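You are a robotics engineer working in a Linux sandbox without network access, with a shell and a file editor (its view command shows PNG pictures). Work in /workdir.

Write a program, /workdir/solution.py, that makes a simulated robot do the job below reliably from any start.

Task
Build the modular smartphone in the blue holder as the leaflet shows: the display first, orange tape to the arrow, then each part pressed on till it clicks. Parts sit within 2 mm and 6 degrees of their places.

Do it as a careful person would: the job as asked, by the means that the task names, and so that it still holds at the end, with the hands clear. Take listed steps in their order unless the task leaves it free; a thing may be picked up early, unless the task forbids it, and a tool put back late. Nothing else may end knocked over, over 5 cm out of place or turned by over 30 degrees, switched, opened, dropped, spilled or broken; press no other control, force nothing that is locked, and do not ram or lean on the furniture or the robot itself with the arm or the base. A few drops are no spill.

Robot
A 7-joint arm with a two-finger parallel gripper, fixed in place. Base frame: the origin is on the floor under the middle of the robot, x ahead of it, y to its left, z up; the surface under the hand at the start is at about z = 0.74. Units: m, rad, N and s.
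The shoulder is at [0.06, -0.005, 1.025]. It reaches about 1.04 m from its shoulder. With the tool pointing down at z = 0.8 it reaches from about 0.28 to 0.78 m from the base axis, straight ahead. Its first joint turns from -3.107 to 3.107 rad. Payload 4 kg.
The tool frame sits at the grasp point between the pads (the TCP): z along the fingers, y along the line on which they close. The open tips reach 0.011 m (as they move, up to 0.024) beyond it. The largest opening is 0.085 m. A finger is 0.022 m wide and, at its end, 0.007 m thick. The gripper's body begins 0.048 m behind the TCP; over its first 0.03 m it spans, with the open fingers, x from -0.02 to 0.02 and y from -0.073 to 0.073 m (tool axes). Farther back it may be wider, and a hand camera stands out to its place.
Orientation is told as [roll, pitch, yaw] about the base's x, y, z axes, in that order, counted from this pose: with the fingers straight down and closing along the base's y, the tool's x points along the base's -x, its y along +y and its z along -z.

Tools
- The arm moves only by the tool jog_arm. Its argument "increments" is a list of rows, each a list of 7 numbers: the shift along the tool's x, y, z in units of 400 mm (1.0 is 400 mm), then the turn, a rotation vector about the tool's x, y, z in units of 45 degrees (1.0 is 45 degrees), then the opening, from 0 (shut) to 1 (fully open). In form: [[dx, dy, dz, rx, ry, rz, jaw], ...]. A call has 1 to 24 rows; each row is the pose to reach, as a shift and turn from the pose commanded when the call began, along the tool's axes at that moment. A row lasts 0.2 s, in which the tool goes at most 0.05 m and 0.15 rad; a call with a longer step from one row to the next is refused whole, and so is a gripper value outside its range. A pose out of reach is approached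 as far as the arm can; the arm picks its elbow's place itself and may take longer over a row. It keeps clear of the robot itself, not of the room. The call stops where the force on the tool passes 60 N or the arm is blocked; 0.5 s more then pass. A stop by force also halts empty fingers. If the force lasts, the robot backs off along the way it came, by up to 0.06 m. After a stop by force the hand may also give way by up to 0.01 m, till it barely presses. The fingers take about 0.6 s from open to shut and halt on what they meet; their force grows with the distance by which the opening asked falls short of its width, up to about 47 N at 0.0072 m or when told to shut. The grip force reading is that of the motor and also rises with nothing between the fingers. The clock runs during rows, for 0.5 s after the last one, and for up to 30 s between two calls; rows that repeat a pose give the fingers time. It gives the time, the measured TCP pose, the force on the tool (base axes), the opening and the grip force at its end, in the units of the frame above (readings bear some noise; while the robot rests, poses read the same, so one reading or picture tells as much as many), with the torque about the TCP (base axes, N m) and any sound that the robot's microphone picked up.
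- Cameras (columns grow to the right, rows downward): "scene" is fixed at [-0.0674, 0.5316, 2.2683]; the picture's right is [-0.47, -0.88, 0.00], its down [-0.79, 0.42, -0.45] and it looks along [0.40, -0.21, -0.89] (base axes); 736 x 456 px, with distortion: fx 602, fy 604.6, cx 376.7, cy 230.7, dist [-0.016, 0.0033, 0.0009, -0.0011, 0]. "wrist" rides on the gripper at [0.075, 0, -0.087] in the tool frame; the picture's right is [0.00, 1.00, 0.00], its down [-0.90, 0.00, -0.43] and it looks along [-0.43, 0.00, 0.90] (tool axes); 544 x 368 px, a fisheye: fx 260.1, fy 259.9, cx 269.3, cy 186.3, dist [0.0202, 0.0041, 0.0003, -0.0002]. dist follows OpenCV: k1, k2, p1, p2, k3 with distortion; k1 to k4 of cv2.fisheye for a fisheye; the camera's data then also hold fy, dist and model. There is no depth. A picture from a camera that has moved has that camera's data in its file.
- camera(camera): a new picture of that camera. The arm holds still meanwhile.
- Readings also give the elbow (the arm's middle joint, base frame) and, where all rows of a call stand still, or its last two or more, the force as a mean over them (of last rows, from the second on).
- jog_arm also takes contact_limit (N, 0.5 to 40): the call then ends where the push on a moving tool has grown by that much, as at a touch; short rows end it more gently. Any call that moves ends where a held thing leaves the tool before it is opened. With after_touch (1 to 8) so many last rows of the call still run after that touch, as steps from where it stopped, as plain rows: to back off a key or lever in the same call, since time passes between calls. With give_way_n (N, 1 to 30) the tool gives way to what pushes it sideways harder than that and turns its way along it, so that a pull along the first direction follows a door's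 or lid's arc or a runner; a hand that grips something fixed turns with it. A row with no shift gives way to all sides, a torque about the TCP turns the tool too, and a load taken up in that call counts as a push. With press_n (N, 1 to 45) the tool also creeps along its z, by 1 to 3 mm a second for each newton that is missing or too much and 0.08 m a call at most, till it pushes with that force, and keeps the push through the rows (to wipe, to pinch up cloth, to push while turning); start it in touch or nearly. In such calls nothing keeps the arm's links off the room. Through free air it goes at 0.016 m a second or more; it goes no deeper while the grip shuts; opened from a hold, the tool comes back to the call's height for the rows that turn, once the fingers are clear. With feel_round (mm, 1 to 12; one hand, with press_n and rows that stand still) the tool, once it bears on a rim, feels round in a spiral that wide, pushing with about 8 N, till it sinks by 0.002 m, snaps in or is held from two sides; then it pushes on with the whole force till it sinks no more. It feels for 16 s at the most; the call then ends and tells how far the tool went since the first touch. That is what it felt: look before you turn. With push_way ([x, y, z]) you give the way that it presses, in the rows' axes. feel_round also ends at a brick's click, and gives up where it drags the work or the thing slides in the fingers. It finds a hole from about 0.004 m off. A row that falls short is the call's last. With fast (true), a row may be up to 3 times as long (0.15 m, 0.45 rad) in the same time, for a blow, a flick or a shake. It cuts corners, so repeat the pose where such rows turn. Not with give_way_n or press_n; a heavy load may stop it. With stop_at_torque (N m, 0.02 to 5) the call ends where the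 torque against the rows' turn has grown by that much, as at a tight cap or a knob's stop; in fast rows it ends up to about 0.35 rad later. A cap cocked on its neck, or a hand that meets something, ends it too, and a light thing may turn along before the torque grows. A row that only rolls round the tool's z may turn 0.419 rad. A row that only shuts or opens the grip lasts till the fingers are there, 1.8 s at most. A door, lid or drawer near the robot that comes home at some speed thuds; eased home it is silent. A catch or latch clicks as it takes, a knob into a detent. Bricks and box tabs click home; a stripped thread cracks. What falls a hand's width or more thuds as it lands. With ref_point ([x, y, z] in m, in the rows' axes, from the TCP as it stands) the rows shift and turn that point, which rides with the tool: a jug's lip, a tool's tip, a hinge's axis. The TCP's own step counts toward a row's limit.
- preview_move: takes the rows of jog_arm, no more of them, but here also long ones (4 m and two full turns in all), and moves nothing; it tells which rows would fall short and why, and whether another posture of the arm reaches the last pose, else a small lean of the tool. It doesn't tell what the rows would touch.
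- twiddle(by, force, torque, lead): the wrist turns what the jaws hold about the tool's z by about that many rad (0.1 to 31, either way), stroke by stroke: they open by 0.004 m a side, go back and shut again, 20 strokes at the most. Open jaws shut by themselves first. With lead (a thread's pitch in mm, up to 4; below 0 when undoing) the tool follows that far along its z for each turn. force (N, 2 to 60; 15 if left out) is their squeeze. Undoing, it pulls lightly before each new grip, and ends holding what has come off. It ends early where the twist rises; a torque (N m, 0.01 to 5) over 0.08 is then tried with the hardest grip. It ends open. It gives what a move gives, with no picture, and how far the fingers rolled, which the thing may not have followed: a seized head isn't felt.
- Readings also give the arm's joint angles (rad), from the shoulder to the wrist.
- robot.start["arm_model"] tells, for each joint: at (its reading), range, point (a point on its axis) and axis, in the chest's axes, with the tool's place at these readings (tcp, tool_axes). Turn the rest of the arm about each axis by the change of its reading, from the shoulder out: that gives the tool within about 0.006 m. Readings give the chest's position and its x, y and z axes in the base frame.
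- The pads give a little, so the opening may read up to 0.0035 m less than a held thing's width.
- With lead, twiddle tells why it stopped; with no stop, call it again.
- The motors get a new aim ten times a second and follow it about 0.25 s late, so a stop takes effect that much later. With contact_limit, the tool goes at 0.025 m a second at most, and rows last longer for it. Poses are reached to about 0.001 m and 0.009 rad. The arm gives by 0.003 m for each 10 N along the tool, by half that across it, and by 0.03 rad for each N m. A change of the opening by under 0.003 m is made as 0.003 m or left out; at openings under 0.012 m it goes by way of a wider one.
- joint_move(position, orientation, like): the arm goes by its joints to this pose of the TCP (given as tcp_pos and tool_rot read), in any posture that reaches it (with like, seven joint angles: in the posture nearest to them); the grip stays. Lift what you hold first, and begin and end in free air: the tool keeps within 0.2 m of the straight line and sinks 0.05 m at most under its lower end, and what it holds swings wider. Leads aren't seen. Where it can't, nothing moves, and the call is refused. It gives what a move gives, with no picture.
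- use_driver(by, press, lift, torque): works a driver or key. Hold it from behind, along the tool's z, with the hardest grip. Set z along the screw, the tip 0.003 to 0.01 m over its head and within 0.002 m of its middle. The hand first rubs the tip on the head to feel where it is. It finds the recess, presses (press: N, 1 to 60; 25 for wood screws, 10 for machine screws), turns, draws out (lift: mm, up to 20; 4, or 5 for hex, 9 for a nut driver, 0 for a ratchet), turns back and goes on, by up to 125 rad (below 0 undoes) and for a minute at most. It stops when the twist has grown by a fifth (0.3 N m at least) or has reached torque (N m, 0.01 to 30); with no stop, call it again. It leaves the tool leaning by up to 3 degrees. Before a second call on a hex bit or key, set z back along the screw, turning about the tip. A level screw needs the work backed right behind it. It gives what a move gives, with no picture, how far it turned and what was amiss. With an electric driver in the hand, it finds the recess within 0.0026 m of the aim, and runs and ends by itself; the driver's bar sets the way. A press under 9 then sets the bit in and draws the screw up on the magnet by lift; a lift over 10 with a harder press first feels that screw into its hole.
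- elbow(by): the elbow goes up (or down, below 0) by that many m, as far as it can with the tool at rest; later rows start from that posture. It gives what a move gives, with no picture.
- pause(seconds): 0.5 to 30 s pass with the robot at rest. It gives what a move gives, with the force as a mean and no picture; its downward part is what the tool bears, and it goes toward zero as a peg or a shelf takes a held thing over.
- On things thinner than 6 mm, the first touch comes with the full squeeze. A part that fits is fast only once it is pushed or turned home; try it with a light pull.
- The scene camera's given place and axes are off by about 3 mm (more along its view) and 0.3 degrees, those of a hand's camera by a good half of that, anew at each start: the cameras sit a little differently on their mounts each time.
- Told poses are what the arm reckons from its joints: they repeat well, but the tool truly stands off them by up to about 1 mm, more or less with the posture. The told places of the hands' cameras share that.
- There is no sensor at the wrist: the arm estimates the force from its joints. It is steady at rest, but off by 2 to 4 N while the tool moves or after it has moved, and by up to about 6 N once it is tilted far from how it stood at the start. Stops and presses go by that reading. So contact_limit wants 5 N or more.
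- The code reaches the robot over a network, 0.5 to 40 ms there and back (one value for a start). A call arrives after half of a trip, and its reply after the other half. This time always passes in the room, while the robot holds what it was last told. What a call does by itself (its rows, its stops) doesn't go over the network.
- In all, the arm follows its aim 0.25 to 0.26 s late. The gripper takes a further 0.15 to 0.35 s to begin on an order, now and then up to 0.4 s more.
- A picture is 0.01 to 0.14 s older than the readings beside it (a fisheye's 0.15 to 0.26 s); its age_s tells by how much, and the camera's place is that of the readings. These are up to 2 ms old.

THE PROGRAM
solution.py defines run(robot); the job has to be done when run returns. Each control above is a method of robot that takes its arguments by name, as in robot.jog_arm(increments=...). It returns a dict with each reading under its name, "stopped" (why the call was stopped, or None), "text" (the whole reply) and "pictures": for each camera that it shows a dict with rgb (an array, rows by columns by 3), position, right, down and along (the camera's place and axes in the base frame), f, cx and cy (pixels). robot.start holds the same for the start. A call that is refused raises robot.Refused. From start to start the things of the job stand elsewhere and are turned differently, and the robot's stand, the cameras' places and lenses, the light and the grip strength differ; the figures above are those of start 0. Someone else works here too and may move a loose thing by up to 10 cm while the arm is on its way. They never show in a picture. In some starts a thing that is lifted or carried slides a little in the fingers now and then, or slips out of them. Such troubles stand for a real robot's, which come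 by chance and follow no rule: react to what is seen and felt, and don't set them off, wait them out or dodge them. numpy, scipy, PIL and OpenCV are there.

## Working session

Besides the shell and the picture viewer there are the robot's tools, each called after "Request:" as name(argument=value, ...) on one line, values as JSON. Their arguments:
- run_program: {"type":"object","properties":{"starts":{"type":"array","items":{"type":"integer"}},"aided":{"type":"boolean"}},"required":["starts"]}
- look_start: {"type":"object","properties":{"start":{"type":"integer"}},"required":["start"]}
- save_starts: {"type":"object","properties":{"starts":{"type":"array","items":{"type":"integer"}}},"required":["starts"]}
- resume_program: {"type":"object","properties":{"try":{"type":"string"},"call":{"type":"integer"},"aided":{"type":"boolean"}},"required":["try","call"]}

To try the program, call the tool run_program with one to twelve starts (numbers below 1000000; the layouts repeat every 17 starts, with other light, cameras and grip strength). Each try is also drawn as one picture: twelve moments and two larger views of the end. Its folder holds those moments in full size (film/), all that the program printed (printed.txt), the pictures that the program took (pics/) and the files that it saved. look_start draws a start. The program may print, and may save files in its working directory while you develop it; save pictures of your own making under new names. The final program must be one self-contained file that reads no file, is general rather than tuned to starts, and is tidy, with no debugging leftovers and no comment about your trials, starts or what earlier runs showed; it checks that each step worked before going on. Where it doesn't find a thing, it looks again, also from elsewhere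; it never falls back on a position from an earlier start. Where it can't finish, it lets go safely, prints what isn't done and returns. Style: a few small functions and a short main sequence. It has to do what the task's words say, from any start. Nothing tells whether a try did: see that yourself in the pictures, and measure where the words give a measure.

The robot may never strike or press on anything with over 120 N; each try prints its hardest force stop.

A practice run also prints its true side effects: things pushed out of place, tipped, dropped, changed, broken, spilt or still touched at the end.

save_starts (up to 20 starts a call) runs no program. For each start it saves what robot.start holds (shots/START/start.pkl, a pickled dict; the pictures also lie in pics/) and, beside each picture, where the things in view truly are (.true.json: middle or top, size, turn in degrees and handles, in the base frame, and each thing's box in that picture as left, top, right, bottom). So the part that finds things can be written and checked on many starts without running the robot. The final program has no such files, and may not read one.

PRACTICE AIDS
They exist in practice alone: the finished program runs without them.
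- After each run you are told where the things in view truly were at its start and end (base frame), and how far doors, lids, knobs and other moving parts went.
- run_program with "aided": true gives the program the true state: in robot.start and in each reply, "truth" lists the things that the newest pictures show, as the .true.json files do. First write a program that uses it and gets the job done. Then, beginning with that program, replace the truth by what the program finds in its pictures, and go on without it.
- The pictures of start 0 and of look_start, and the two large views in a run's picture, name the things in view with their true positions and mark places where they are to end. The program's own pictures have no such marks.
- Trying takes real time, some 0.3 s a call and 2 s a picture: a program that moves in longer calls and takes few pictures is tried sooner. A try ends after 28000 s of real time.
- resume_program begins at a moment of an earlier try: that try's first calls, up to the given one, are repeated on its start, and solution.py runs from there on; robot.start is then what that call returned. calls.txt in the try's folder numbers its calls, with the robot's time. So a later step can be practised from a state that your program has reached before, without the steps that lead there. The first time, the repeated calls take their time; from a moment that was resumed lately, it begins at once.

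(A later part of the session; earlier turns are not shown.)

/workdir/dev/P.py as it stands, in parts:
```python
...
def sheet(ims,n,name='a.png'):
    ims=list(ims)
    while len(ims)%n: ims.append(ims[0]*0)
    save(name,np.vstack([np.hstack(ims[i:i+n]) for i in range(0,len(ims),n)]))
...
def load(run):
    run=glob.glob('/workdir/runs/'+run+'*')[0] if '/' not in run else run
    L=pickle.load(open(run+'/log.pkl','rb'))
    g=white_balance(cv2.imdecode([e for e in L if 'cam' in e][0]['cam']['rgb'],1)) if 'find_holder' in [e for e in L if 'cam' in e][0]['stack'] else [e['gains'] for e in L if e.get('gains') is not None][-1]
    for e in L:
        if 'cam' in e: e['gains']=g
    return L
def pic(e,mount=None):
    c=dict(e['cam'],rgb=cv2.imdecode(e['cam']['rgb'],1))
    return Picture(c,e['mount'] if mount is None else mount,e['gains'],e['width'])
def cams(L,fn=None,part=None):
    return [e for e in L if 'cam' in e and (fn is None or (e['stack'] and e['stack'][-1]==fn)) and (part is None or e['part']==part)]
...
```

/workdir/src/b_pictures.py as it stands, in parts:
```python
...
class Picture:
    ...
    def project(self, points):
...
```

```bash
cd /workdir && for s in 31; do echo "#### $s"; cat runs/019_start$s/trace.txt | cut -c1-220 | sed -n '/== earpiece/,$p' | head -120; done
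```

```text
#### 31
== earpiece #755 t=940
   inspect #755 at [644.  58. 755.] -> 0.84 [643.7  57.8 754. ] y71.1 t0 err [-0.3  0.8  0. ] y-0.9 (tilt 0)
   plan [644, 58, 778]@[0, 161] -> [619, 140, 789]@[0, 180] w12 
   take True e [-0.   0.1  0.3] w 12.0 F 35
   carry True w 12.0 F 34
    press F5 -> 1.1 | [0.1 0.3 4.5]0 [0. 0.4 2.1]-1 [-0.2 0.4 1.5]0 [0.1 -0.  1.3]1 [-0.2 -0.3 1.1]4 [-0.4 -0.4 1.3]1
     #792 install/put_in/press t=986  snap [618.4 139.8 789.1] [-2.6, 0.0, 7.1]
    press F42 -> 0.1 | [-0.2 -0.3 1.2]3 [-0.4 0.1 0.1]7 [-0.3 0.2 0.2]0
== zoom camera #795 t=989
    rival_mark 0.00
   inspect #795 at [546. -72. 746.] -> 0.54 [548.3 -74.3 750.3] y-17.4 t90 err [ 5.3 -0.3 -3.7] y-89.4 (tilt 0)
   plan [541, -72, 769]@[0, 163] -> [517, 199, 765]@[-47, 338] w11 ASIDE
   take True e [ 0.2 -0.1  0.2] w 12.0 F 40
   carry True w 12.0 F 40
   press F4 -> -0.3 | [-0. -0.2 5.1]-1 [-0. -0.1 3.8]-1 [-0.1 0.1 2.7]-1 [0.1 0. 1.7]0 [-0. -0.2 -0.3]0 [-0. -0.1 -0.2]0
   inspect #828 at [526. 196. 746.] -> 0.72 [534.5 192.7 742.5] y67.3 t0 err [0.5 0.7 0.5] y-1.7 (tilt 0)
   plan [534, 193, 766]@[0, 157] -> [636, 140, 789]@[0, 180] w12 
   take False e [0.2 0.2 2.1] w 0.0 F 47
    rival_mark 0.00
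   inspect #858 at [534. 193. 742.] -> 0.65 [534.5 192.7 742.9] y-113.3 t0 err [0.5 0.7 0.9] y-1.3 (tilt 0)
   plan [535, 193, 767]@[0, 157] -> [636, 140, 789]@[0, 180] w12 
   take False e [0.4 0.6 1.7] w 0.0 F 39
    rival_mark 0.00
   inspect #881 at [535. 193. 743.] -> 0.68 [534.8 193.2 742.4] y65.9 t0 err [-0.2  0.2  0.4] y-1.1 (tilt 0)
   plan [535, 193, 765]@[0, 246] -> [526, 196, 765]@[0, 248] w11 ASIDE
   take True e [-0.1  0.2 -0.2] w 10.8 F 42
   carry True w 10.8 F 42
   press F4 -> -0.1 | [0.3 -0.2 4.2]-1 [0.3 -0.2 2.9]0 [-0.5 0.5 2.2]-1 [-0.6 0.8 0.9]-1 [0.1 -0.3 -0.1]-1 [0.1 -0.3 0. ]-1
    rival_mark 0.00
   inspect #909 at [526. 196. 742.] -> 0.68 [525.3 195.  742.4] y67.3 t0 err [ 0.3 -0.   0.4] y-0.7 (tilt 0)
   plan [525, 195, 765]@[0, 247] -> [526, 196, 765]@[0, 248] w11 ASIDE
   take True e [-0.2  0.2  0. ] w 10.8 F 39
   carry True w 10.8 F 39
   press F4 -> -1.0 | [-0.2 0.  3.2]-2 [-0. -0.2 2.2]-1 [0.6 0.4 1.1]-1 [-0.1 -0.1 0.3]0 [-0.3 -0.1 -1. ]0 [-0.2 0. -0.8]0
    rival_mark 0.00
   inspect #945 at [526. 196. 742.] -> 0.70 [525.4 195.6 742.4] y-112.1 t0 err [0.4 0.6 0.4] y-1.1 (tilt 0)
   plan [525, 196, 765]@[0, 248] -> [526, 196, 765]@[0, 248] w11 ASIDE
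   take True e [ 0.3 -0.1 -0.2] w 10.8 F 36
   carry True w 10.8 F 36
   press F4 -> -0.8 | [0.5 -0.7 3.3]0 [-0.3 0.1 2.4]-1 [-0.2 0.1 1.1]-1 [-0.3 0.1 0.1]-1 [0.9 -0.6 -0.8]-1 [0.9 -0.6 -0.8]-1
    rival_mark 0.00
   inspect #977 at [526. 196. 742.] -> 0.69 [526.5 195.2 742.4] y69.1 t0 err [0.5 0.2 0.4] y0.1 (tilt 0)
   plan [526, 195, 765]@[0, 249] -> [526, 196, 765]@[0, 248] w11 ASIDE
   take True e [-0.4  0.3  0.2] w 10.8 F 38
   carry True w 10.8 F 38
   press F4 -> -0.2 | [-0.  0.2 4.2]0 [-0. 0. 3.]1 [-0.2 0.  1.9]0 [-0.3 0.  1. ]0 [-0.2 -0.1 -0.2]-1 [-0.2 0.  0. ]-1
    rival_mark 0.00
   inspect #1010 at [526. 196. 742.] -> 0.67 [525.5 195.7 742.7] y67.4 t0 err [0.5 0.7 0.7] y-0.6 (tilt 0)
   plan [525, 196, 765]@[0, 247] -> [526, 196, 765]@[0, 248] w11 ASIDE
   take True e [ 0.1 -0.2 -0.1] w 10.8 F 40
   carry True w 10.8 F 41
   press F4 -> -0.7 | [-0.1 -0.2 3.7]-2 [-0.2 -0.4 2.6]-2 [0.6 0.2 1.3]0 [-0.6 0.5 0.5]0 [0.4 0.1 -0.7]0 [0.5 0.2 -0.5]0
    rival_mark 0.00
   inspect #1049 at [526. 196. 742.] -> 0.65 [525.7 195.6 742.2] y-113.2 t0 err [-0.3  0.6  0.2] y-1.2 (tilt 0)
   plan [526, 196, 765]@[0, 247] -> [526, 196, 765]@[0, 248] w11 ASIDE
   take True e [-0.2 -0.1 -0.2] w 11.2 F 35
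   carry True w 11.2 F 36
   press F4 -> -0.1 | [0.2 -0.1 4.4]-1 [-0.4 0.8 3.2]0 [0.4 -0.3 2.2]0 [0.3 -0.3 1.2]0 [-0.4 0.5 -0.1]-1 [-0.3 0.6 -0. ]-1
    rival_mark 0.00
   inspect #1083 at [526. 196. 742.] -> 0.69 [525.1 196.3 742.7] y67.1 t0 err [0.1 0.3 0.7] y-0.9 (tilt 0)
   plan [525, 196, 765]@[0, 247] -> [526, 196, 765]@[0, 248] w11 ASIDE
   take True e [-0.3  0.1 -0.5] w 11.2 F 39
   carry True w 11.2 F 39
   press F4 -> -0.6 | [0. 0. 3.6]-1 [-0.1 0.  2.5]-1 [0.1 -0.1 1.6]-1 [0.1 -0.3 0.4]-1 [-0.7 0.7 -0.6]-1 [-0.6 0.7 -0.5]-1
    rival_mark 0.00
   inspect #1129 at [526. 196. 742.] -> 0.68 [525.1 196.9 742.6] y-113.6 t0 err [0.1 0.9 0.6] y-1.6 (tilt 0)
   plan [525, 197, 765]@[0, 246] -> [526, 196, 765]@[0, 248] w11 ASIDE
   take True e [ 0.2  0.3 -0.3] w 10.8 F 37
   carry True w 10.8 F 36
   press F4 -> -0.6 | [0.1 0. 3.7]0 [0.2 0.1 2.7]0 [0.2 -0.1 1.7]-1 [0.1 -0.2 0.5]-1 [0.2 -0.4 -0.6]-2 [0.2 -0.3 -0.5]-2
    rival_mark 0.00
   inspect #1165 at [526. 196. 742.] -> 0.68 [525.4 195.2 742.4] y68.4 t0 err [-0.6  0.2  0.4] y0.4 (tilt 0)
   plan [525, 195, 765]@[0, 248] -> [526, 196, 765]@[0, 248] w11 ASIDE
   take True e [ 0.5 -0.2  0.2] w 10.8 F 35
   carry True w 10.8 F 35
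   press F4 -> -0.5 | [-0.1 -0.2 4.2]0 [0. -0.4 3.2]0 [0. 0.1 1.8]0 [0.3 -0.  0.8]0 [0.1 -0. -0.5]0 [0.1 0.1 -0.4]0
    rival_mark 0.00
   inspect #1197 at [526. 196. 742.] -> 0.69 [525.6 196.8 742.3] y66.8 t0 err [-0.4  0.8  0.3] y-1.2 (tilt 0)
   plan [526, 197, 765]@[0, 247] -> [526, 196, 765]@[0, 248] w11 ASIDE
   take True e [ 0.6  0.3 -0. ] w 11.2 F 39
   carry True w 11.2 F 39
   press F4 -> -1.0 | [0. 0.2 3.4]-1 [-0.1 0.3 2.6]-1 [0.5 -0.6 1.2]0 [-0.1 -0.1 0.3]0 [-0.1 -0.1 -1. ]0 [-0.1 -0. -0.9]0
    rival_mark 0.00
   inspect #1238 at [526. 196. 742.] -> 0.67 [525.5 195.5 742.2] y-112.9 t0 err [0.5 0.5 0.2] y-0.9 (tilt 0)
   plan [525, 196, 765]@[0, 247] -> [526, 196, 765]@[0, 248] w11 ASIDE
   take True e [-0.2  0.4  0.2] w 11.2 F 36
   carry True w 11.2 F 35
   press F4 -> -0.7 | [0.2 0. 3.5]-1 [0.3 0.1 2.4]-1 [-0.7 -0.5 1.5]-1 [0.3 -0.1 0.2]0 [-0.5 0.6 -0.7]0 [-0.4 0.6 -0.7]0
```

```bash
cd /workdir && ls view | head -80; ls runs/019_start29 runs/019_start29/film; cat runs/019_start29/printed.txt
```

```text
a.png
b.png
leaf0.png
leaf1.png
leaf2.png
leaf3.png
scenes0.png
scenes1.png
scenes2.png
runs/019_start29:
calls.txt
film
film.png
log.pkl
pics
printed.txt
solution.py
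trace.txt

runs/019_start29/film:
00_0s.png
01_55s.png
02_92s.png
03_147s.png
04_245s.png
05_381s.png
06_540s.png
07_748s.png
08_920s.png
09_1133s.png
10_1325s.png
11_1592s.png
Stopped: row 1 steps farther than a row can; nothing moved. Not fitted: first lens ring, second lens ring
calls 1364 clicks 16 last first lens ring real 1262 cpu 149
```

View /workdir/start0/pics/000_scene.png

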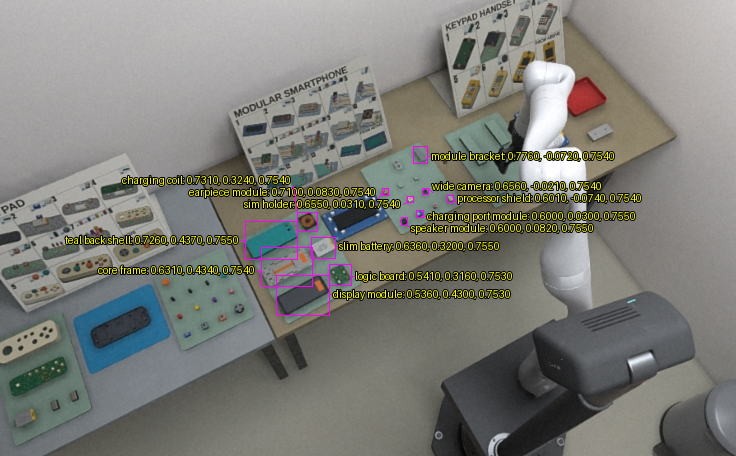

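View /workdir/view/leaf3.png

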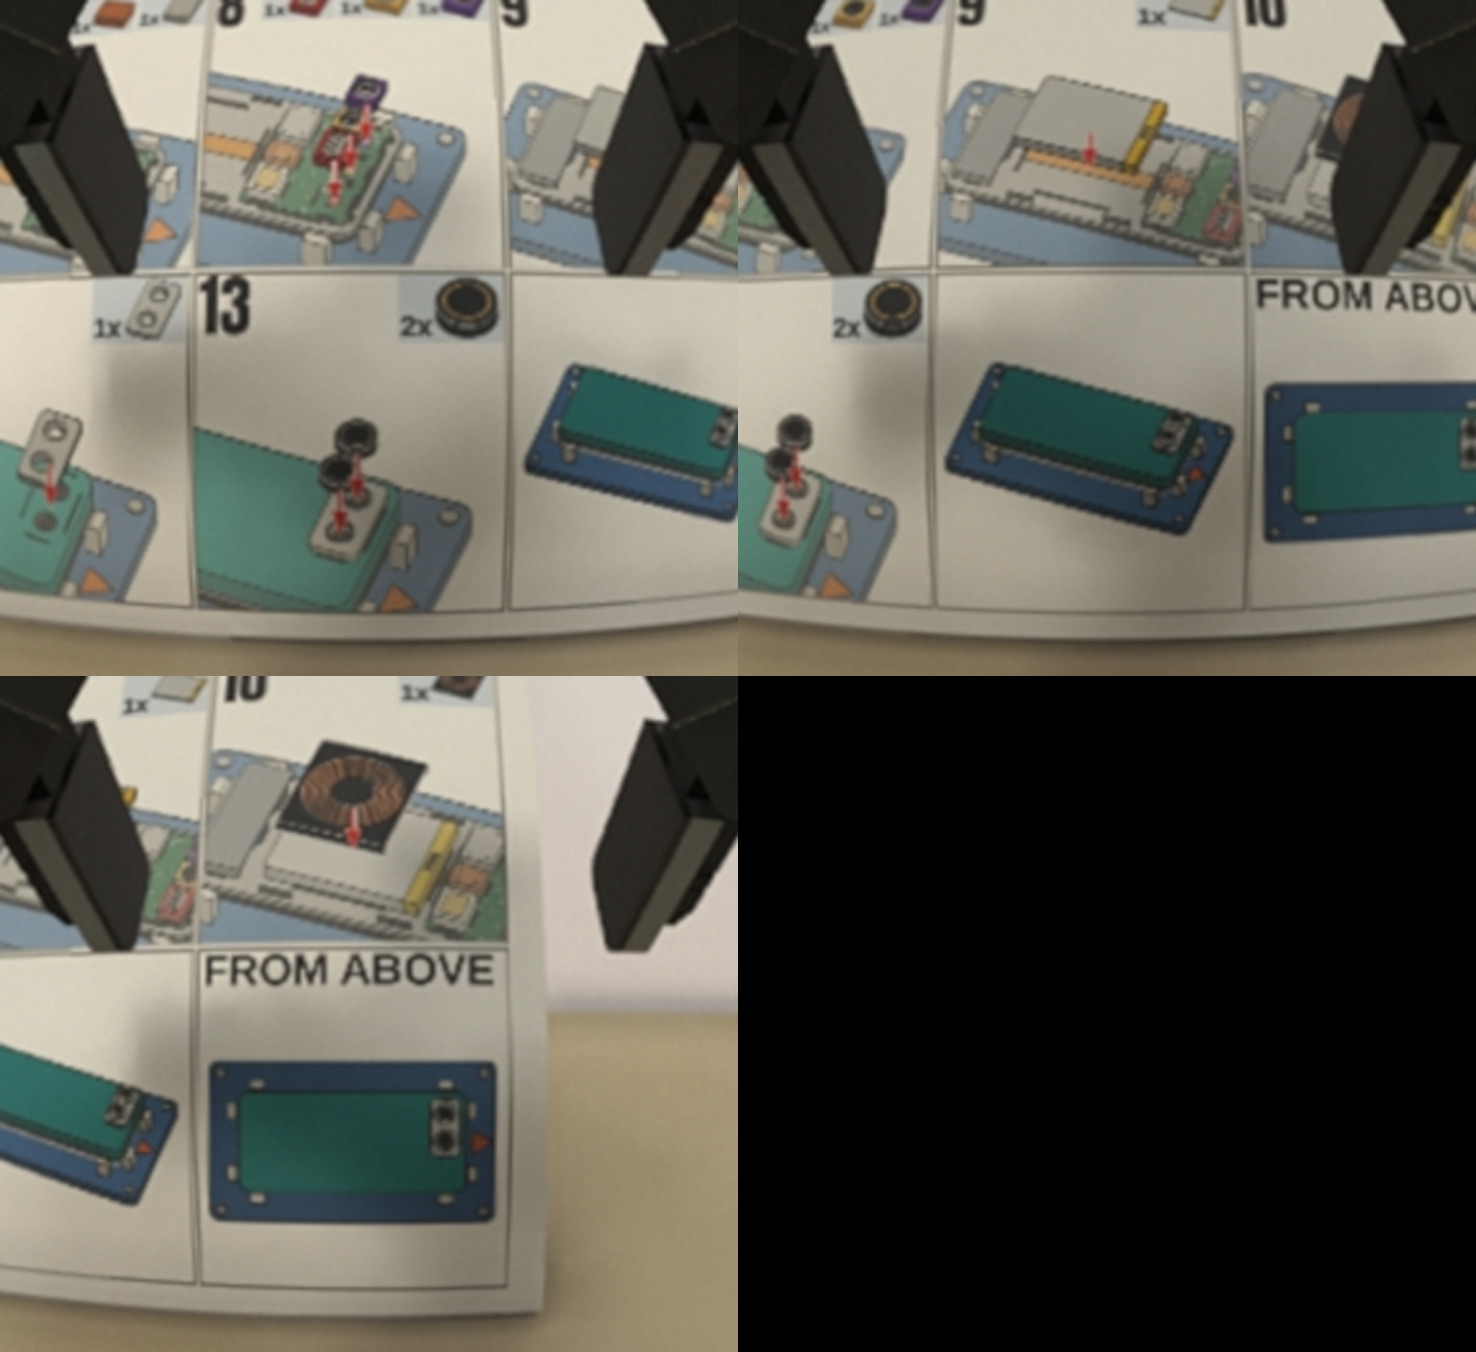

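```bash
cd /workdir && python3 -c "
from PIL import Image
for i in range(4): print(Image.open(f'view/leaf{i}.png').size)"; ls -la view data dev runs | head -120
```

```text
(1476, 1352)
(1476, 1352)
(1476, 1352)
(1476, 1352)
data:
total 300
drwxr-xr-x  3 agent agent   4096 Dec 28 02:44 .
drwxr-xr-x 10 agent agent   4096 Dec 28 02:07 ..
-rw-r--r--  1 agent agent  24397 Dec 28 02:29 gt018.pkl
drwxr-xr-x  2 agent agent   4096 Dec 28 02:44 src_v1
-rw-r--r--  1 agent agent 244911 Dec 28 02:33 t20.pkl
-rw-r--r--  1 agent agent  23198 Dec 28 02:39 t27.pkl

dev:
total 228
drwxr-xr-x  2 agent agent 4096 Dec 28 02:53 .
drwxr-xr-x 10 agent agent 4096 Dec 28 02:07 ..
-rw-r--r--  1 agent agent 2911 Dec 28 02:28 P.py
-rw-r--r--  1 agent agent 1137 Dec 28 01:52 c1.py
-rw-r--r--  1 agent agent 1740 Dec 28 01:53 c2.py
-rw-r--r--  1 agent agent 1040 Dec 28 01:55 c3.py
-rw-r--r--  1 agent agent 2644 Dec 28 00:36 cal2.py
-rw-r--r--  1 agent agent  814 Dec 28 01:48 col1.py
-rw-r--r--  1 agent agent 1033 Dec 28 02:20 col2.py
-rw-r--r--  1 agent agent 2281 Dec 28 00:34 edge.py
-rw-r--r--  1 agent agent 5329 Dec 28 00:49 exp3.py
-rw-r--r--  1 agent agent 1390 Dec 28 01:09 exp4.py
-rw-r--r--  1 agent agent 4752 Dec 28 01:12 exp5.py
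-rw-r--r--  1 agent agent  944 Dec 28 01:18 exp6.py
-rw-r--r--  1 agent agent 3868 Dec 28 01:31 exp7.py
-rw-r--r--  1 agent agent  252 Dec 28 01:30 exp8.py
-rw-r--r--  1 agent agent 1066 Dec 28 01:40 exp9.py
-rw-r--r--  1 agent agent 1192 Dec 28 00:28 explore1.py
-rw-r--r--  1 agent agent 2282 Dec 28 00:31 explore2.py
-rw-r--r--  1 agent agent 1250 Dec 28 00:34 fing.py
-rw-r--r--  1 agent agent 2069 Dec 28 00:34 fit_holder.py
-rw-r--r--  1 agent agent 2030 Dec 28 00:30 geo.py
-rw-r--r--  1 agent agent 4682 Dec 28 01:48 hand_old.py
-rw-r--r--  1 agent agent 1841 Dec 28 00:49 lib.py
-rw-r--r--  1 agent agent 4462 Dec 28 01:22 lib2.py
-rw-r--r--  1 agent agent  529 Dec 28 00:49 mk3.py
-rw-r--r--  1 agent agent  561 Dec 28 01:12 mk5.py
-rw-r--r--  1 agent agent  725 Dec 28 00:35 t1.py
-rw-r--r--  1 agent agent  712 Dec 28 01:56 t10.py
-rw-r--r--  1 agent agent 1625 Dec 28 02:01 t11.py
-rw-r--r--  1 agent agent  658 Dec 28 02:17 t12.py
-rw-r--r--  1 agent agent  830 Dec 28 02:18 t13.py
-rw-r--r--  1 agent agent  987 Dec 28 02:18 t14.py
-rw-r--r--  1 agent agent  675 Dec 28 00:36 t2.py
-rw-r--r--  1 agent agent 1413 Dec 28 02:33 t20.py
-rw-r--r--  1 agent agent  626 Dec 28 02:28 t21.py
-rw-r--r--  1 agent agent 1018 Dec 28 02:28 t22.py
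-rw-r--r--  1 agent agent  190 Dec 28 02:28 t23.py
-rw-r--r--  1 agent agent 1988 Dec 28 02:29 t24.py
-rw-r--r--  1 agent agent  938 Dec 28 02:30 t25.py
-rw-r--r--  1 agent agent 1873 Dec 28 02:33 t26.py
-rw-r--r--  1 agent agent 1182 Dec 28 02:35 t27.py
-rw-r--r--  1 agent agent  895 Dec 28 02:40 t28.py
-rw-r--r--  1 agent agent 1000 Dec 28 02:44 t29.py
-rw-r--r--  1 agent agent  992 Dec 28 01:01 t3.py
-rw-r--r--  1 agent agent 1657 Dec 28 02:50 t30.py
-rw-r--r--  1 agent agent  718 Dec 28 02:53 t31.py
-rw-r--r--  1 agent agent  640 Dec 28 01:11 t4.py
-rw-r--r--  1 agent agent  863 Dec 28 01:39 t5.py
-rw-r--r--  1 agent agent 4574 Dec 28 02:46 wrap.py
-rw-r--r--  1 agent agent  332 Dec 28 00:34 x15.pkl
-rw-r--r--  1 agent agent  268 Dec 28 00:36 x15b.pkl

runs:
total 152
drwxr-xr-x 38 agent agent 4096 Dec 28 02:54 .
drwxr-xr-x 10 agent agent 4096 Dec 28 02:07 ..
drwxr-xr-x  3 agent agent 4096 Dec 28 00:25 002_start1
drwxr-xr-x  4 agent agent 4096 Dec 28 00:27 003_start0
drwxr-xr-x  4 agent agent 4096 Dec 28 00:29 004_start15
drwxr-xr-x  4 agent agent 4096 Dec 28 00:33 005_start15
drwxr-xr-x  4 agent agent 4096 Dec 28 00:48 006_start15
drwxr-xr-x  4 agent agent 4096 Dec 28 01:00 007_start15
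drwxr-xr-x  4 agent agent 4096 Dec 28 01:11 008_start15
drwxr-xr-x  4 agent agent 4096 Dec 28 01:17 009_start15
drwxr-xr-x  4 agent agent 4096 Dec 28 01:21 010_start15
drwxr-xr-x  4 agent agent 4096 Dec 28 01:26 011_start15
drwxr-xr-x  4 agent agent 4096 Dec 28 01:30 012_start15
drwxr-xr-x  4 agent agent 4096 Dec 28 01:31 013_start15
drwxr-xr-x  4 agent agent 4096 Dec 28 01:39 014_start15
drwxr-xr-x  4 agent agent 4096 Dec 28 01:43 015_start15
drwxr-xr-x  4 agent agent 4096 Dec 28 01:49 016_start17
drwxr-xr-x  4 agent agent 4096 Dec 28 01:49 016_start18
drwxr-xr-x  4 agent agent 4096 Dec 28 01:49 016_start19
drwxr-xr-x  4 agent agent 4096 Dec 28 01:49 016_start20
drwxr-xr-x  4 agent agent 4096 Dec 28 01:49 016_start21
drwxr-xr-x  4 agent agent 4096 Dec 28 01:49 016_start22
drwxr-xr-x  4 agent agent 4096 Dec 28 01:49 016_start23
drwxr-xr-x  4 agent agent 4096 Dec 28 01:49 016_start24
drwxr-xr-x  4 agent agent 4096 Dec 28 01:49 016_start25
drwxr-xr-x  4 agent agent 4096 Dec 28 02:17 017_start18
drwxr-xr-x  4 agent agent 4096 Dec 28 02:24 018_start18
drwxr-xr-x  4 agent agent 4096 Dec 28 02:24 018_start22
drwxr-xr-x  4 agent agent 4096 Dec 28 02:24 018_start23
drwxr-xr-x  4 agent agent 4096 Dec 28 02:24 018_start27
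drwxr-xr-x  4 agent agent 4096 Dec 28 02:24 018_start28
drwxr-xr-x  4 agent agent 4096 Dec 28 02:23 018_start29
drwxr-xr-x  4 agent agent 4096 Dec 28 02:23 018_start30
drwxr-xr-x  4 agent agent 4096 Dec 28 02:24 018_start31
drwxr-xr-x  4 agent agent 4096 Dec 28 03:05 019_start18
drwxr-xr-x  4 agent agent 4096 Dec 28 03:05 019_start23
drwxr-xr-x  4 agent agent 4096 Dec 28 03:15 019_start29
drwxr-xr-x  4 agent agent 4096 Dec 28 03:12 019_start31

view:
total 19080
drwxr-xr-x  2 agent agent    4096 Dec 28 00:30 .
drwxr-xr-x 10 agent agent    4096 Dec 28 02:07 ..
-rw-r--r--  1 agent agent 1434722 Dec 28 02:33 a.png
-rw-r--r--  1 agent agent 1873834 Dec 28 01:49 b.png
-rw-r--r--  1 agent agent 2047469 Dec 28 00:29 leaf0.png
-rw-r--r--  1 agent agent 2127576 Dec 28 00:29 leaf1.png
-rw-r--r--  1 agent agent 2084115 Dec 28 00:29 leaf2.png
-rw-r--r--  1 agent agent 1525105 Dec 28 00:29 leaf3.png
-rw-r--r--  1 agent agent 2953635 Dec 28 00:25 scenes0.png
-rw-r--r--  1 agent agent 2917149 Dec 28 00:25 scenes1.png
-rw-r--r--  1 agent agent 2543903 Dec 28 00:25 scenes2.png
```

```bash
cd /workdir && cat > dev/t32.py <<'EOF'
exec(open('/workdir/dev/P.py').read())
L=load('019_start29')
def crop(p,c,half=0.022,size=400):
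    q=p.project(np.array([c,c+[0,half,0]])); k=size/2/np.linalg.norm(q[1]-q[0])
    M=np.array([[k,0,size/2-k*q[0,0]],[0,k,size/2-k*q[0,1]]])
    return np.clip(cv2.warpAffine(p.rgb,M,(size,size),flags=cv2.INTER_CUBIC),0,255).astype(np.uint8)
ims=[]
for e in cams(L,None,'camera bezel')[:3]: ims.append(crop(pic(e),np.array([.7077,-.031,.7545])))
E=cams(L,None,'first lens ring'); print([e['n'] for e in E])
for e in E[:3]: ims.append(crop(pic(e),np.array([.674,-.0446,.748])))
for e in E[3:6]: ims.append(crop(pic(e),np.array([.695,.140,.775])))
for e in E[9:12]: ims.append(crop(pic(e),np.array([.695,.140,.775])))
sheet(ims,3)
for e in E[9:12]+E[-1:]: print([t for t in e['truth'] if t['name'] in('lens ring','camera bezel','teal back shell')])
EOF
python3 dev/t32.py; tail -5 runs/019_start29/calls.txt | cut -c1-400
```

```text
[1107, 1110, 1113, 1152, 1155, 1158, 1185, 1188, 1191, 1258, 1261, 1264]
[{'name': 'teal back shell', 'centre': [0.685, 0.195, 0.766], 'size': [0.134, 0.06, 0.01], 'yaw': -90.0, 'tilt': 0, 'foot_top_z': [0.761, 0.772]}, {'name': 'camera bezel', 'centre': [0.694, 0.14, 0.773], 'size': [0.017, 0.033, 0.004], 'yaw': -90.0, 'tilt': 0, 'foot_top_z': [0.771, 0.775]}, {'name': 'lens ring', 'centre': [0.702, 0.14, 0.777], 'size': [0.014, 0.014, 0.004], 'yaw': -30.0, 'tilt': 0, 'foot_top_z': [0.775, 0.779]}, {'name': 'lens ring', 'centre': [0.803, 0.156, 0.742], 'size': [0.014, 0.014, 0.004], 'yaw': 177.0, 'tilt': 0, 'foot_top_z': [0.74, 0.744]}]
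[{'name': 'teal back shell', 'centre': [0.685, 0.195, 0.766], 'size': [0.134, 0.06, 0.01], 'yaw': -90.0, 'tilt': 0, 'foot_top_z': [0.761, 0.772]}, {'name': 'camera bezel', 'centre': [0.694, 0.14, 0.773], 'size': [0.017, 0.033, 0.004], 'yaw': -90.0, 'tilt': 0, 'foot_top_z': [0.771, 0.775]}, {'name': 'lens ring', 'centre': [0.702, 0.14, 0.777], 'size': [0.014, 0.014, 0.004], 'yaw': -30.0, 'tilt': 0, 'foot_top_z': [0.775, 0.779]}, {'name': 'lens ring', 'centre': [0.803, 0.156, 0.742], 'size': [0.014, 0.014, 0.004], 'yaw': 177.0, 'tilt': 0, 'foot_top_z': [0.74, 0.744]}]
[{'name': 'teal back shell', 'centre': [0.685, 0.195, 0.766], 'size': [0.134, 0.06, 0.01], 'yaw': -90.0, 'tilt': 0, 'foot_top_z': [0.761, 0.772]}, {'name': 'camera bezel', 'centre': [0.694, 0.14, 0.773], 'size': [0.017, 0.033, 0.004], 'yaw': -90.0, 'tilt': 0, 'foot_top_z': [0.771, 0.775]}, {'name': 'lens ring', 'centre': [0.702, 0.14, 0.777], 'size': [0.014, 0.014, 0.004], 'yaw': -30.0, 'tilt': 0, 'foot_top_z': [0.775, 0.779]}]
[{'name': 'teal back shell', 'centre': [0.685, 0.195, 0.766], 'size': [0.134, 0.06, 0.01], 'yaw': -90.0, 'tilt': 0, 'foot_top_z': [0.761, 0.772]}, {'name': 'camera bezel', 'centre': [0.694, 0.14, 0.773], 'size': [0.017, 0.033, 0.004], 'yaw': -90.0, 'tilt': 0, 'foot_top_z': [0.771, 0.775]}, {'name': 'lens ring', 'centre': [0.702, 0.14, 0.777], 'size': [0.014, 0.014, 0.004], 'yaw': -30.0, 'tilt': 0, 'foot_top_z': [0.775, 0.779]}]
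1360 1589.6 s jog_arm
1361 1590.3 s jog_arm
1362 1591.0 s jog_arm
1363 1591.7 s jog_arm
1364 1592.4 s jog_arm
```

View /workdir/view/a.png

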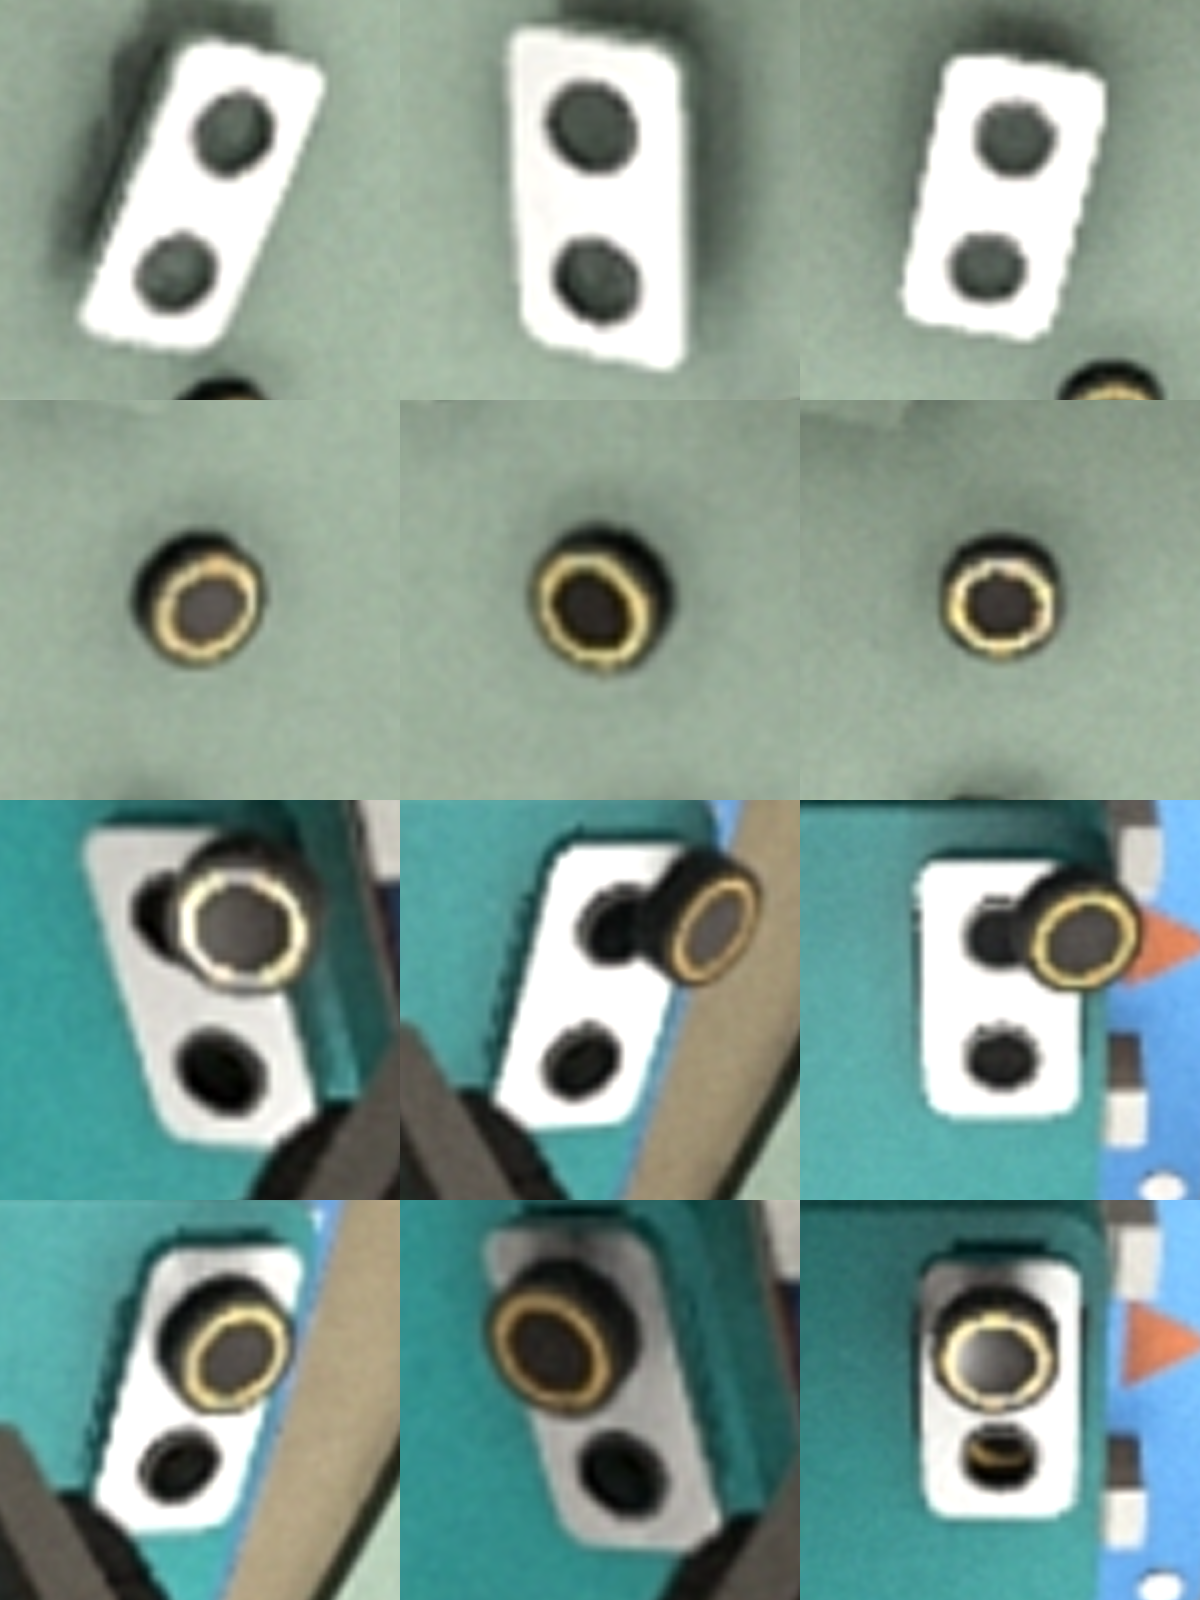

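```bash
cd /workdir && cat > dev/lg.py <<'EOF'
import sys,pickle,glob,numpy as np
np.set_printoptions(suppress=True,precision=1,linewidth=220)
run=glob.glob('/workdir/runs/'+sys.argv[1]+'*')[0]
L=pickle.load(open(run+'/log.pkl','rb')); a,b=int(sys.argv[2]),int(sys.argv[3])
for e in L:
    if a<=e['n']<=b:
        if 'tcp_pos' not in e: print(e['n'],e['call']); continue
        kw=dict(e['kw']); inc=kw.pop('increments',None)
        s='' if inc is None else '%dx %s %s o%.1f'%(len(inc),np.array(inc[-1][:3])*400,np.array(inc[-1][3:6])*45,inc[-1][6]*85)
        print(e['n'],'/'.join(e['stack'][-2:]),e['call'] if inc is None else '',s,kw or '','->',np.array(e['tcp_pos'])*1e3,np.degrees(e['tool_rot']),'F',np.array(e['wrist_force']),'w%.1f g%.0f'%(e['gripper_width']*1e3,e['grasp_force']),(e.get('stopped') or '')[:50],e.get('heard') or '')
EOF
python3 dev/lg.py 019_start29 1352 1364; echo; python3 dev/lg.py 019_start23 643 656; echo; python3 dev/lg.py 019_start23 700 720; echo; python3 dev/lg.py 019_start31 838 858
```

```text
1352 put_in/press_home  11x [-0.2 -0.3 -0.5] [ 0.1 -0.3 76.7] o0.0  -> [702.4 139.3 811.8] [  0.2   0.1 166.7] F [ 0.  -0.4  2. ] w0.0 g46  
1353 put_in/press_home  11x [-0.2 -0.3 -0.5] [ 0.1 -0.3 76.7] o0.0  -> [702.4 139.3 811.8] [  0.2   0.1 166.7] F [-0.1 -0.4  2. ] w0.0 g46  
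1354 put_in/press_home  11x [-0.2 -0.3 -0.5] [ 0.1 -0.3 76.7] o0.0  -> [702.4 139.3 811.8] [  0.2   0.1 166.7] F [-0.1 -0.3  2. ] w0.0 g45  
1355 put_in/press_home  11x [-0.2 -0.3 -0.5] [ 0.1 -0.3 76.7] o0.0  -> [702.4 139.3 811.8] [  0.2   0.1 166.7] F [-0.1 -0.3  2. ] w0.0 g46  
1356 release  3x [0. 0. 0.] [0. 0. 0.] o6.0  -> [702.4 139.3 811.8] [  0.2   0.1 166.7] F [-0.1 -0.4  2. ] w6.0 g0  
1357   9x [  0.2   0.4 -88.2] [-0.  0.  0.] o6.0  -> [701.9 140.2 825.5] [  0.2   0.1 167.1] F [-1.8 -1.2  0.9] w6.0 g0  
1358   8x [  0.8   1.1 -74.4] [-0.  -0.   0.4] o6.0  -> [700.9 141.4 837.6] [  0.2   0.1 167.7] F [ 0.1 -0.3  1.5] w6.0 g0  
1359   7x [  2.    2.  -62.3] [-0. -0.  1.] o6.0  -> [699.3 143.  847.8] [  0.2   0.1 167.7] F [ 0.5 -0.9  1.3] w6.0 g0  
1360   6x [  3.9   3.2 -52.1] [-0. -0.  1.] o6.0  -> [699.5 143.4 855.2] [  0.2   0.1 168.2] F [-0.5 -1.   1.4] w6.0 g0  
1361   5x [  3.8   3.6 -44.7] [-0.1 -0.   1.5] o6.0  -> [699.2 144.1 860.4] [  0.2   0.1 168.2] F [-0.8 -0.9  1. ] w6.0 g0  
1362   5x [  4.2   4.2 -39.5] [-0.1 -0.   1.5] o6.0  -> [698.8 144.2 865.7] [  0.5   0.5 168.7] F [-0.6 -0.5  1.1] w6.0 g0  
1363   4x [  4.8   4.4 -34.2] [ 0.3 -0.4  2. ] o6.0  -> [699.1 143.7 867.6] [  0.5   0.5 168.7] F [-1.3 -1.6  0.7] w6.0 g0  
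1364   4x [  4.4   4.  -32.3] [ 0.3 -0.4  2. ] o6.0  -> [698.2 143.2 871. ] [  0.5   0.5 168.7] F [-1.8 -1.1 -0.2] w6.0 g0  

643 camera
644 install/take  2x [2.5 0.9 2.2] [ 0.   0.  -1.3] o20.0  -> [598.1  60.9 812. ] [   0.1    0.  -178.7] F [ 0.4  0.3 -1.9] w19.9 g0  
645 install/take  3x [-0.2 -0.1 21.5] [ 0.1 -0.   0.1] o20.0  -> [597.7  61.3 790.4] [   0.1    0.  -178.7] F [ 3.2 -0.7 -2.1] w19.9 g0  
646 install/take  1x [0.2 0.2 1.5] [0. 0. 0.] o20.0  -> [597.9  61.3 789.3] [   0.1    0.  -178.7] F [ 2.6 -0.6 -2.7] w19.9 g0  
647 install/take  1x [-0.   0.2  0.6] [0. 0. 0.] o20.0  -> [597.6  61.3 788.1] [   0.1    0.  -178.7] F [ 0.9 -1.1 -3.2] w19.9 g0  
648 install/take  1x [ 0.2  0.2 -0.3] [0. 0. 0.] o20.0  -> [598.4  60.4 788.5] [   0.1    0.  -178.7] F [ 1.2 -1.5 -2.8] w19.9 g0  
649 install/take  1x [-0.4 -0.5 -0. ] [0. 0. 0.] o20.0  -> [597.9  61.3 788.6] [   0.1    0.  -178.7] F [ 1.2 -0.7 -2.7] w19.9 g0  
650 install/take  9x [-0.   0.3  8.7] [ 0.1 -0.   0.1] o20.0 {'contact_limit': 7} -> [597.6  61.2 779.9] [   0.1    0.  -178.7] F [ 2.1 -1.5 -2.6] w19.9 g0  
651 install/take  1x [0.2 0.2 0.8] [0. 0. 0.] o20.0  -> [598.4  60.2 778.8] [   0.1    0.  -178.7] F [ 3.2 -1.7 -1.2] w19.9 g0  
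652 install/take  1x [-0.4 -0.6 -0.1] [0. 0. 0.] o20.0  -> [597.7  61.  778.6] [   0.1    0.  -178.7] F [ 2.1 -2.2 -2.3] w19.9 g0  
653 install/take  3x [0. 0. 0.] [0. 0. 0.] o4.0  -> [598.1  61.2 780.6] [  -0.4   -0.1 -178.7] F [-0.1 -0.3  2.4] w0.0 g34  
654 install/release  3x [0. 0. 0.] [0. 0. 0.] o6.0  -> [597.7  60.4 780.9] [  -0.3    0.  -178.8] F [-0.3 -1.3  1.4] w1.7 g0  
655 install/release  4x [  0.   -0.2 -31.1] [ 0. -0. -0.] o6.0  -> [597.7  61.6 810.6] [  -0.4    0.1 -178.7] F [ 1.2 -1.4 -2.3] w5.9 g0  
656 install/inspect  4x [  2.1 -84.4  -2.8] [-0.4 -0.1  1.3] o85.0  -> [597.8 146.  813.2] [  0.2  -0.1 180. ] F [ 1.7 -0.3 -2.3] w84.8 g0  

700 camera
701 install/take  15x [-1.6  8.2  1.9] [  0.1   0.3 111.8] o22.0  -> [575.1 243.7 813.7] [ -0.1   0.1 163.6] F [ 1.6 -1.3 -0.1] w21.6 g0  
702 install/take  13x [0.5 7.3 1.7] [-0.1  0.1 95. ] o22.0  -> [574.9 243.8 813.7] [ -0.1   0.  163.6] F [ 1.7 -1.4 -0.3] w21.6 g0  
703 install/take  13x [0.7 7.4 1.7] [-0.1  0.1 95. ] o22.0  -> [574.9 243.8 813.8] [ -0.1   0.  163.6] F [ 1.7 -1.5 -0.3] w21.6 g0  
704 install/take  13x [0.7 7.4 1.8] [-0.1  0.1 95. ] o22.0  -> [574.9 243.8 813.7] [ -0.1   0.  163.6] F [ 1.6 -1.4 -0.3] w21.6 g0  
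705 install/take  13x [0.7 7.4 1.7] [-0.1  0.1 95. ] o22.0  -> [574.9 243.8 813.7] [ -0.1   0.  163.6] F [ 1.7 -1.3 -0.4] w21.6 g0  
706 install/take  13x [0.7 7.4 1.7] [-0.1  0.1 95. ] o22.0  -> [574.9 243.8 813.7] [ -0.1   0.  163.6] F [ 1.7 -1.4 -0.3] w21.6 g0  
707 install/take  13x [0.7 7.4 1.7] [-0.1  0.1 95. ] o22.0  -> [574.9 243.8 813.7] [ -0.1   0.  163.6] F [ 1.7 -1.4 -0.3] w21.6 g0  
708 install/take  13x [0.7 7.4 1.7] [-0.1  0.1 95. ] o22.0  -> [574.9 243.8 813.7] [ -0.1   0.  163.6] F [ 1.7 -1.3 -0.4] w21.6 g0  
709 install/take  13x [ 0.7  7.4 23.2] [-0.1  0.1 95. ] o22.0  -> [574.9 243.8 813.7] [ -0.1   0.  163.6] F [ 1.6 -1.3 -0.3] w21.6 g0  
710 install/take  13x [ 0.7  7.4 23.2] [-0.1  0.1 95. ] o22.0  -> [574.9 243.8 813.7] [ -0.1   0.  163.6] F [ 1.7 -1.2 -0.3] w21.6 g0  
711 install/take  13x [ 0.7  7.4 23.2] [-0.1  0.1 95. ] o22.0  -> [574.9 243.8 813.7] [ -0.1   0.  163.6] F [ 1.6 -1.3 -0.3] w21.6 g0  
712 install/take  13x [ 0.7  7.4 23.2] [-0.1  0.1 95. ] o22.0  -> [574.9 243.8 813.7] [ -0.1   0.  163.6] F [ 1.7 -1.3 -0.3] w21.6 g0  
713 install/take  13x [ 0.7  7.4 23.2] [-0.1  0.1 95. ] o22.0  -> [574.9 243.8 813.7] [ -0.1   0.  163.6] F [ 1.7 -1.3 -0.3] w21.6 g0  
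714 install/take  13x [ 0.7  7.4 23.2] [-0.1  0.1 95. ] o22.0  -> [574.9 243.8 813.7] [ -0.1   0.  163.6] F [ 1.7 -1.3 -0.2] w21.6 g0  
715 install/take  13x [ 0.7  7.4 23.2] [-0.1  0.1 95. ] o22.0  -> [574.9 243.8 813.7] [ -0.1   0.  163.6] F [ 1.7 -1.1 -0.3] w21.6 g0  
716 install/take  13x [ 0.7  7.4 23.2] [-0.1  0.1 95. ] o22.0  -> [574.9 243.8 813.7] [ -0.1   0.  163.6] F [ 1.7 -1.3 -0.3] w21.6 g0  
717 release  3x [0. 0. 0.] [0. 0. 0.] o27.6  -> [574.9 243.8 813.7] [ -0.1   0.  163.6] F [ 1.7 -1.4 -0.3] w27.7 g0  
718   9x [  0.   -0.2 -86.3] [ 0. -0. -0.] o27.6  -> [572.9 245.  845.1] [ -0.1   0.1 164.6] F [ 0.6 -0.9 -1.8] w27.7 g0  
719   6x [  2.4   0.6 -54.9] [ 0.1 -0.1  1. ] o27.6  -> [572.7 243.4 878. ] [ -0.2   0.1 164.5] F [ 1.9 -0.8 -2.3] w27.7 g0  
720   3x [  2.1  -1.  -22. ] [-0.1 -0.1  0.9] o27.6  -> [573.3 242.4 881.3] [ -0.2   0.  164.5] F [ 1.  -0.8 -2.1] w27.7 g0  

838 camera
839 install/take  4x [8.3 2.9 1.4] [ 0.2 -0.2 22.3] o20.0  -> [533.9 192.  812.1] [  0.   -0.2 157.4] F [ 0.1 -1.  -1.2] w20.4 g0  
840 install/take  3x [-0.1 -0.3 21.7] [0.  0.2 0.1] o20.0  -> [533.9 191.9 790.1] [ -0.3   0.1 157.4] F [-0.1 -0.5 -1.9] w20.4 g0  
841 install/take  1x [-0.2 -0.3  1.4] [0. 0. 0.] o20.0  -> [533.7 192.4 789. ] [ -0.4   0.1 157.4] F [-0.1 -0.5 -1.1] w20.4 g0  
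842 install/take  1x [0.1 0.  0.5] [-0.2 -0.1  0. ] o20.0  -> [534.  192.1 787.8] [  0.1  -0.2 157.3] F [ 1.4 -1.  -2.3] w20.4 g0  
843 install/take  1x [-0.2 -0.1 -0.5] [0.1 0.1 0. ] o20.0  -> [533.6 193.  788.9] [  0.1  -0.2 157.4] F [ 1.2  0.2 -1.7] w20.4 g0  
844 install/take  1x [0.4 0.4 0.4] [0.1 0.1 0. ] o20.0  -> [533.8 192.5 787.9] [ -0.1   0.5 157.4] F [ 0.2 -0.7 -1.9] w20.4 g0  
845 install/take  1x [ 0.1  0.1 -0.4] [-0.1 -0.3 -0. ] o20.0  -> [534.2 191.8 788.4] [  0.1   0.  157.4] F [ 2.2 -0.3 -1.2] w20.4 g0  
846 install/take  1x [-0.4 -0.3  0. ] [0. 0. 0.] o20.0  -> [533.6 192.8 788.1] [  0.1   0.1 157.4] F [ 1.1 -0.2 -0.4] w20.4 g0  
847 install/take  1x [ 0.3  0.3 -0.2] [0. 0. 0.] o20.0  -> [533.7 192.8 788.2] [  0.1   0.1 157.4] F [ 1.1 -0.1 -0.3] w20.4 g0  
848 install/take  19x [ 0.3  0.3 20.9] [ 0.1 -0.1  0.1] o20.0 {'contact_limit': 7} -> [534.6 192.3 768. ] [  0.1   0.  157.4] F [ 0.   0.1 -2.2] w20.4 g0  
849 install/take  1x [-0.6  0.2  1.3] [0. 0. 0.] o20.0  -> [533.6 192.  767.1] [  0.1   0.1 157.4] F [ 1.7 -2.  -0.9] w20.4 g0  
850 install/take  1x [ 0.1 -0.3  0.6] [0. 0. 0.] o20.0  -> [533.7 191.6 766.2] [  0.1   0.  157.4] F [ 1.5 -1.4 -0.5] w20.4 g0  
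851 install/take  1x [-0.1 -0.6 -0.1] [0. 0. 0.] o20.0  -> [533.9 193.2 766. ] [  0.1   0.  157.4] F [ 1.4 -0.9 -1.2] w20.4 g0  
852 install/take  1x [ 0.2  0.7 -0.3] [0. 0. 0.] o20.0  -> [534.5 192.3 765.8] [  0.1   0.  157.4] F [ 0.8  0.3 -0.8] w20.4 g0  
853 install/take  1x [-0.5  0.2 -0.4] [0. 0. 0.] o20.0  -> [533.1 192.3 767.1] [  0.1   0.  157.4] F [ 0.8  0.3 -1.3] w20.4 g0  
854 install/take  1x [ 0.5 -0.3  0.6] [0. 0. 0.] o20.0  -> [534.6 191.9 766. ] [  0.1   0.  157.4] F [ 2.2  0.1 -1. ] w20.4 g0  
855 install/take  1x [-0.7 -0.1 -0.3] [0. 0. 0.] o20.0  -> [534.  193.  765.8] [  0.1   0.1 157.4] F [ 1.9  0.4 -0.3] w20.4 g0  
856 install/take  3x [0. 0. 0.] [0. 0. 0.] o4.0  -> [534.  192.5 768.4] [ -0.1   0.1 157.4] F [ 1.5 -0.7  3.2] w0.0 g47  
857 install/release  3x [0. 0. 0.] [0. 0. 0.] o6.0  -> [533.9 192.3 768.8] [  0.    0.1 157.4] F [ 1.5 -0.3  0.6] w6.0 g0  
858 install/release  5x [  0.1   0.  -43.1] [-0.  0. -0.] o6.0  -> [532.9 192.5 809.9] [ -0.1   0.1 157.4] F [ 0.8  0.2 -0.4] w6.0 g0  
```

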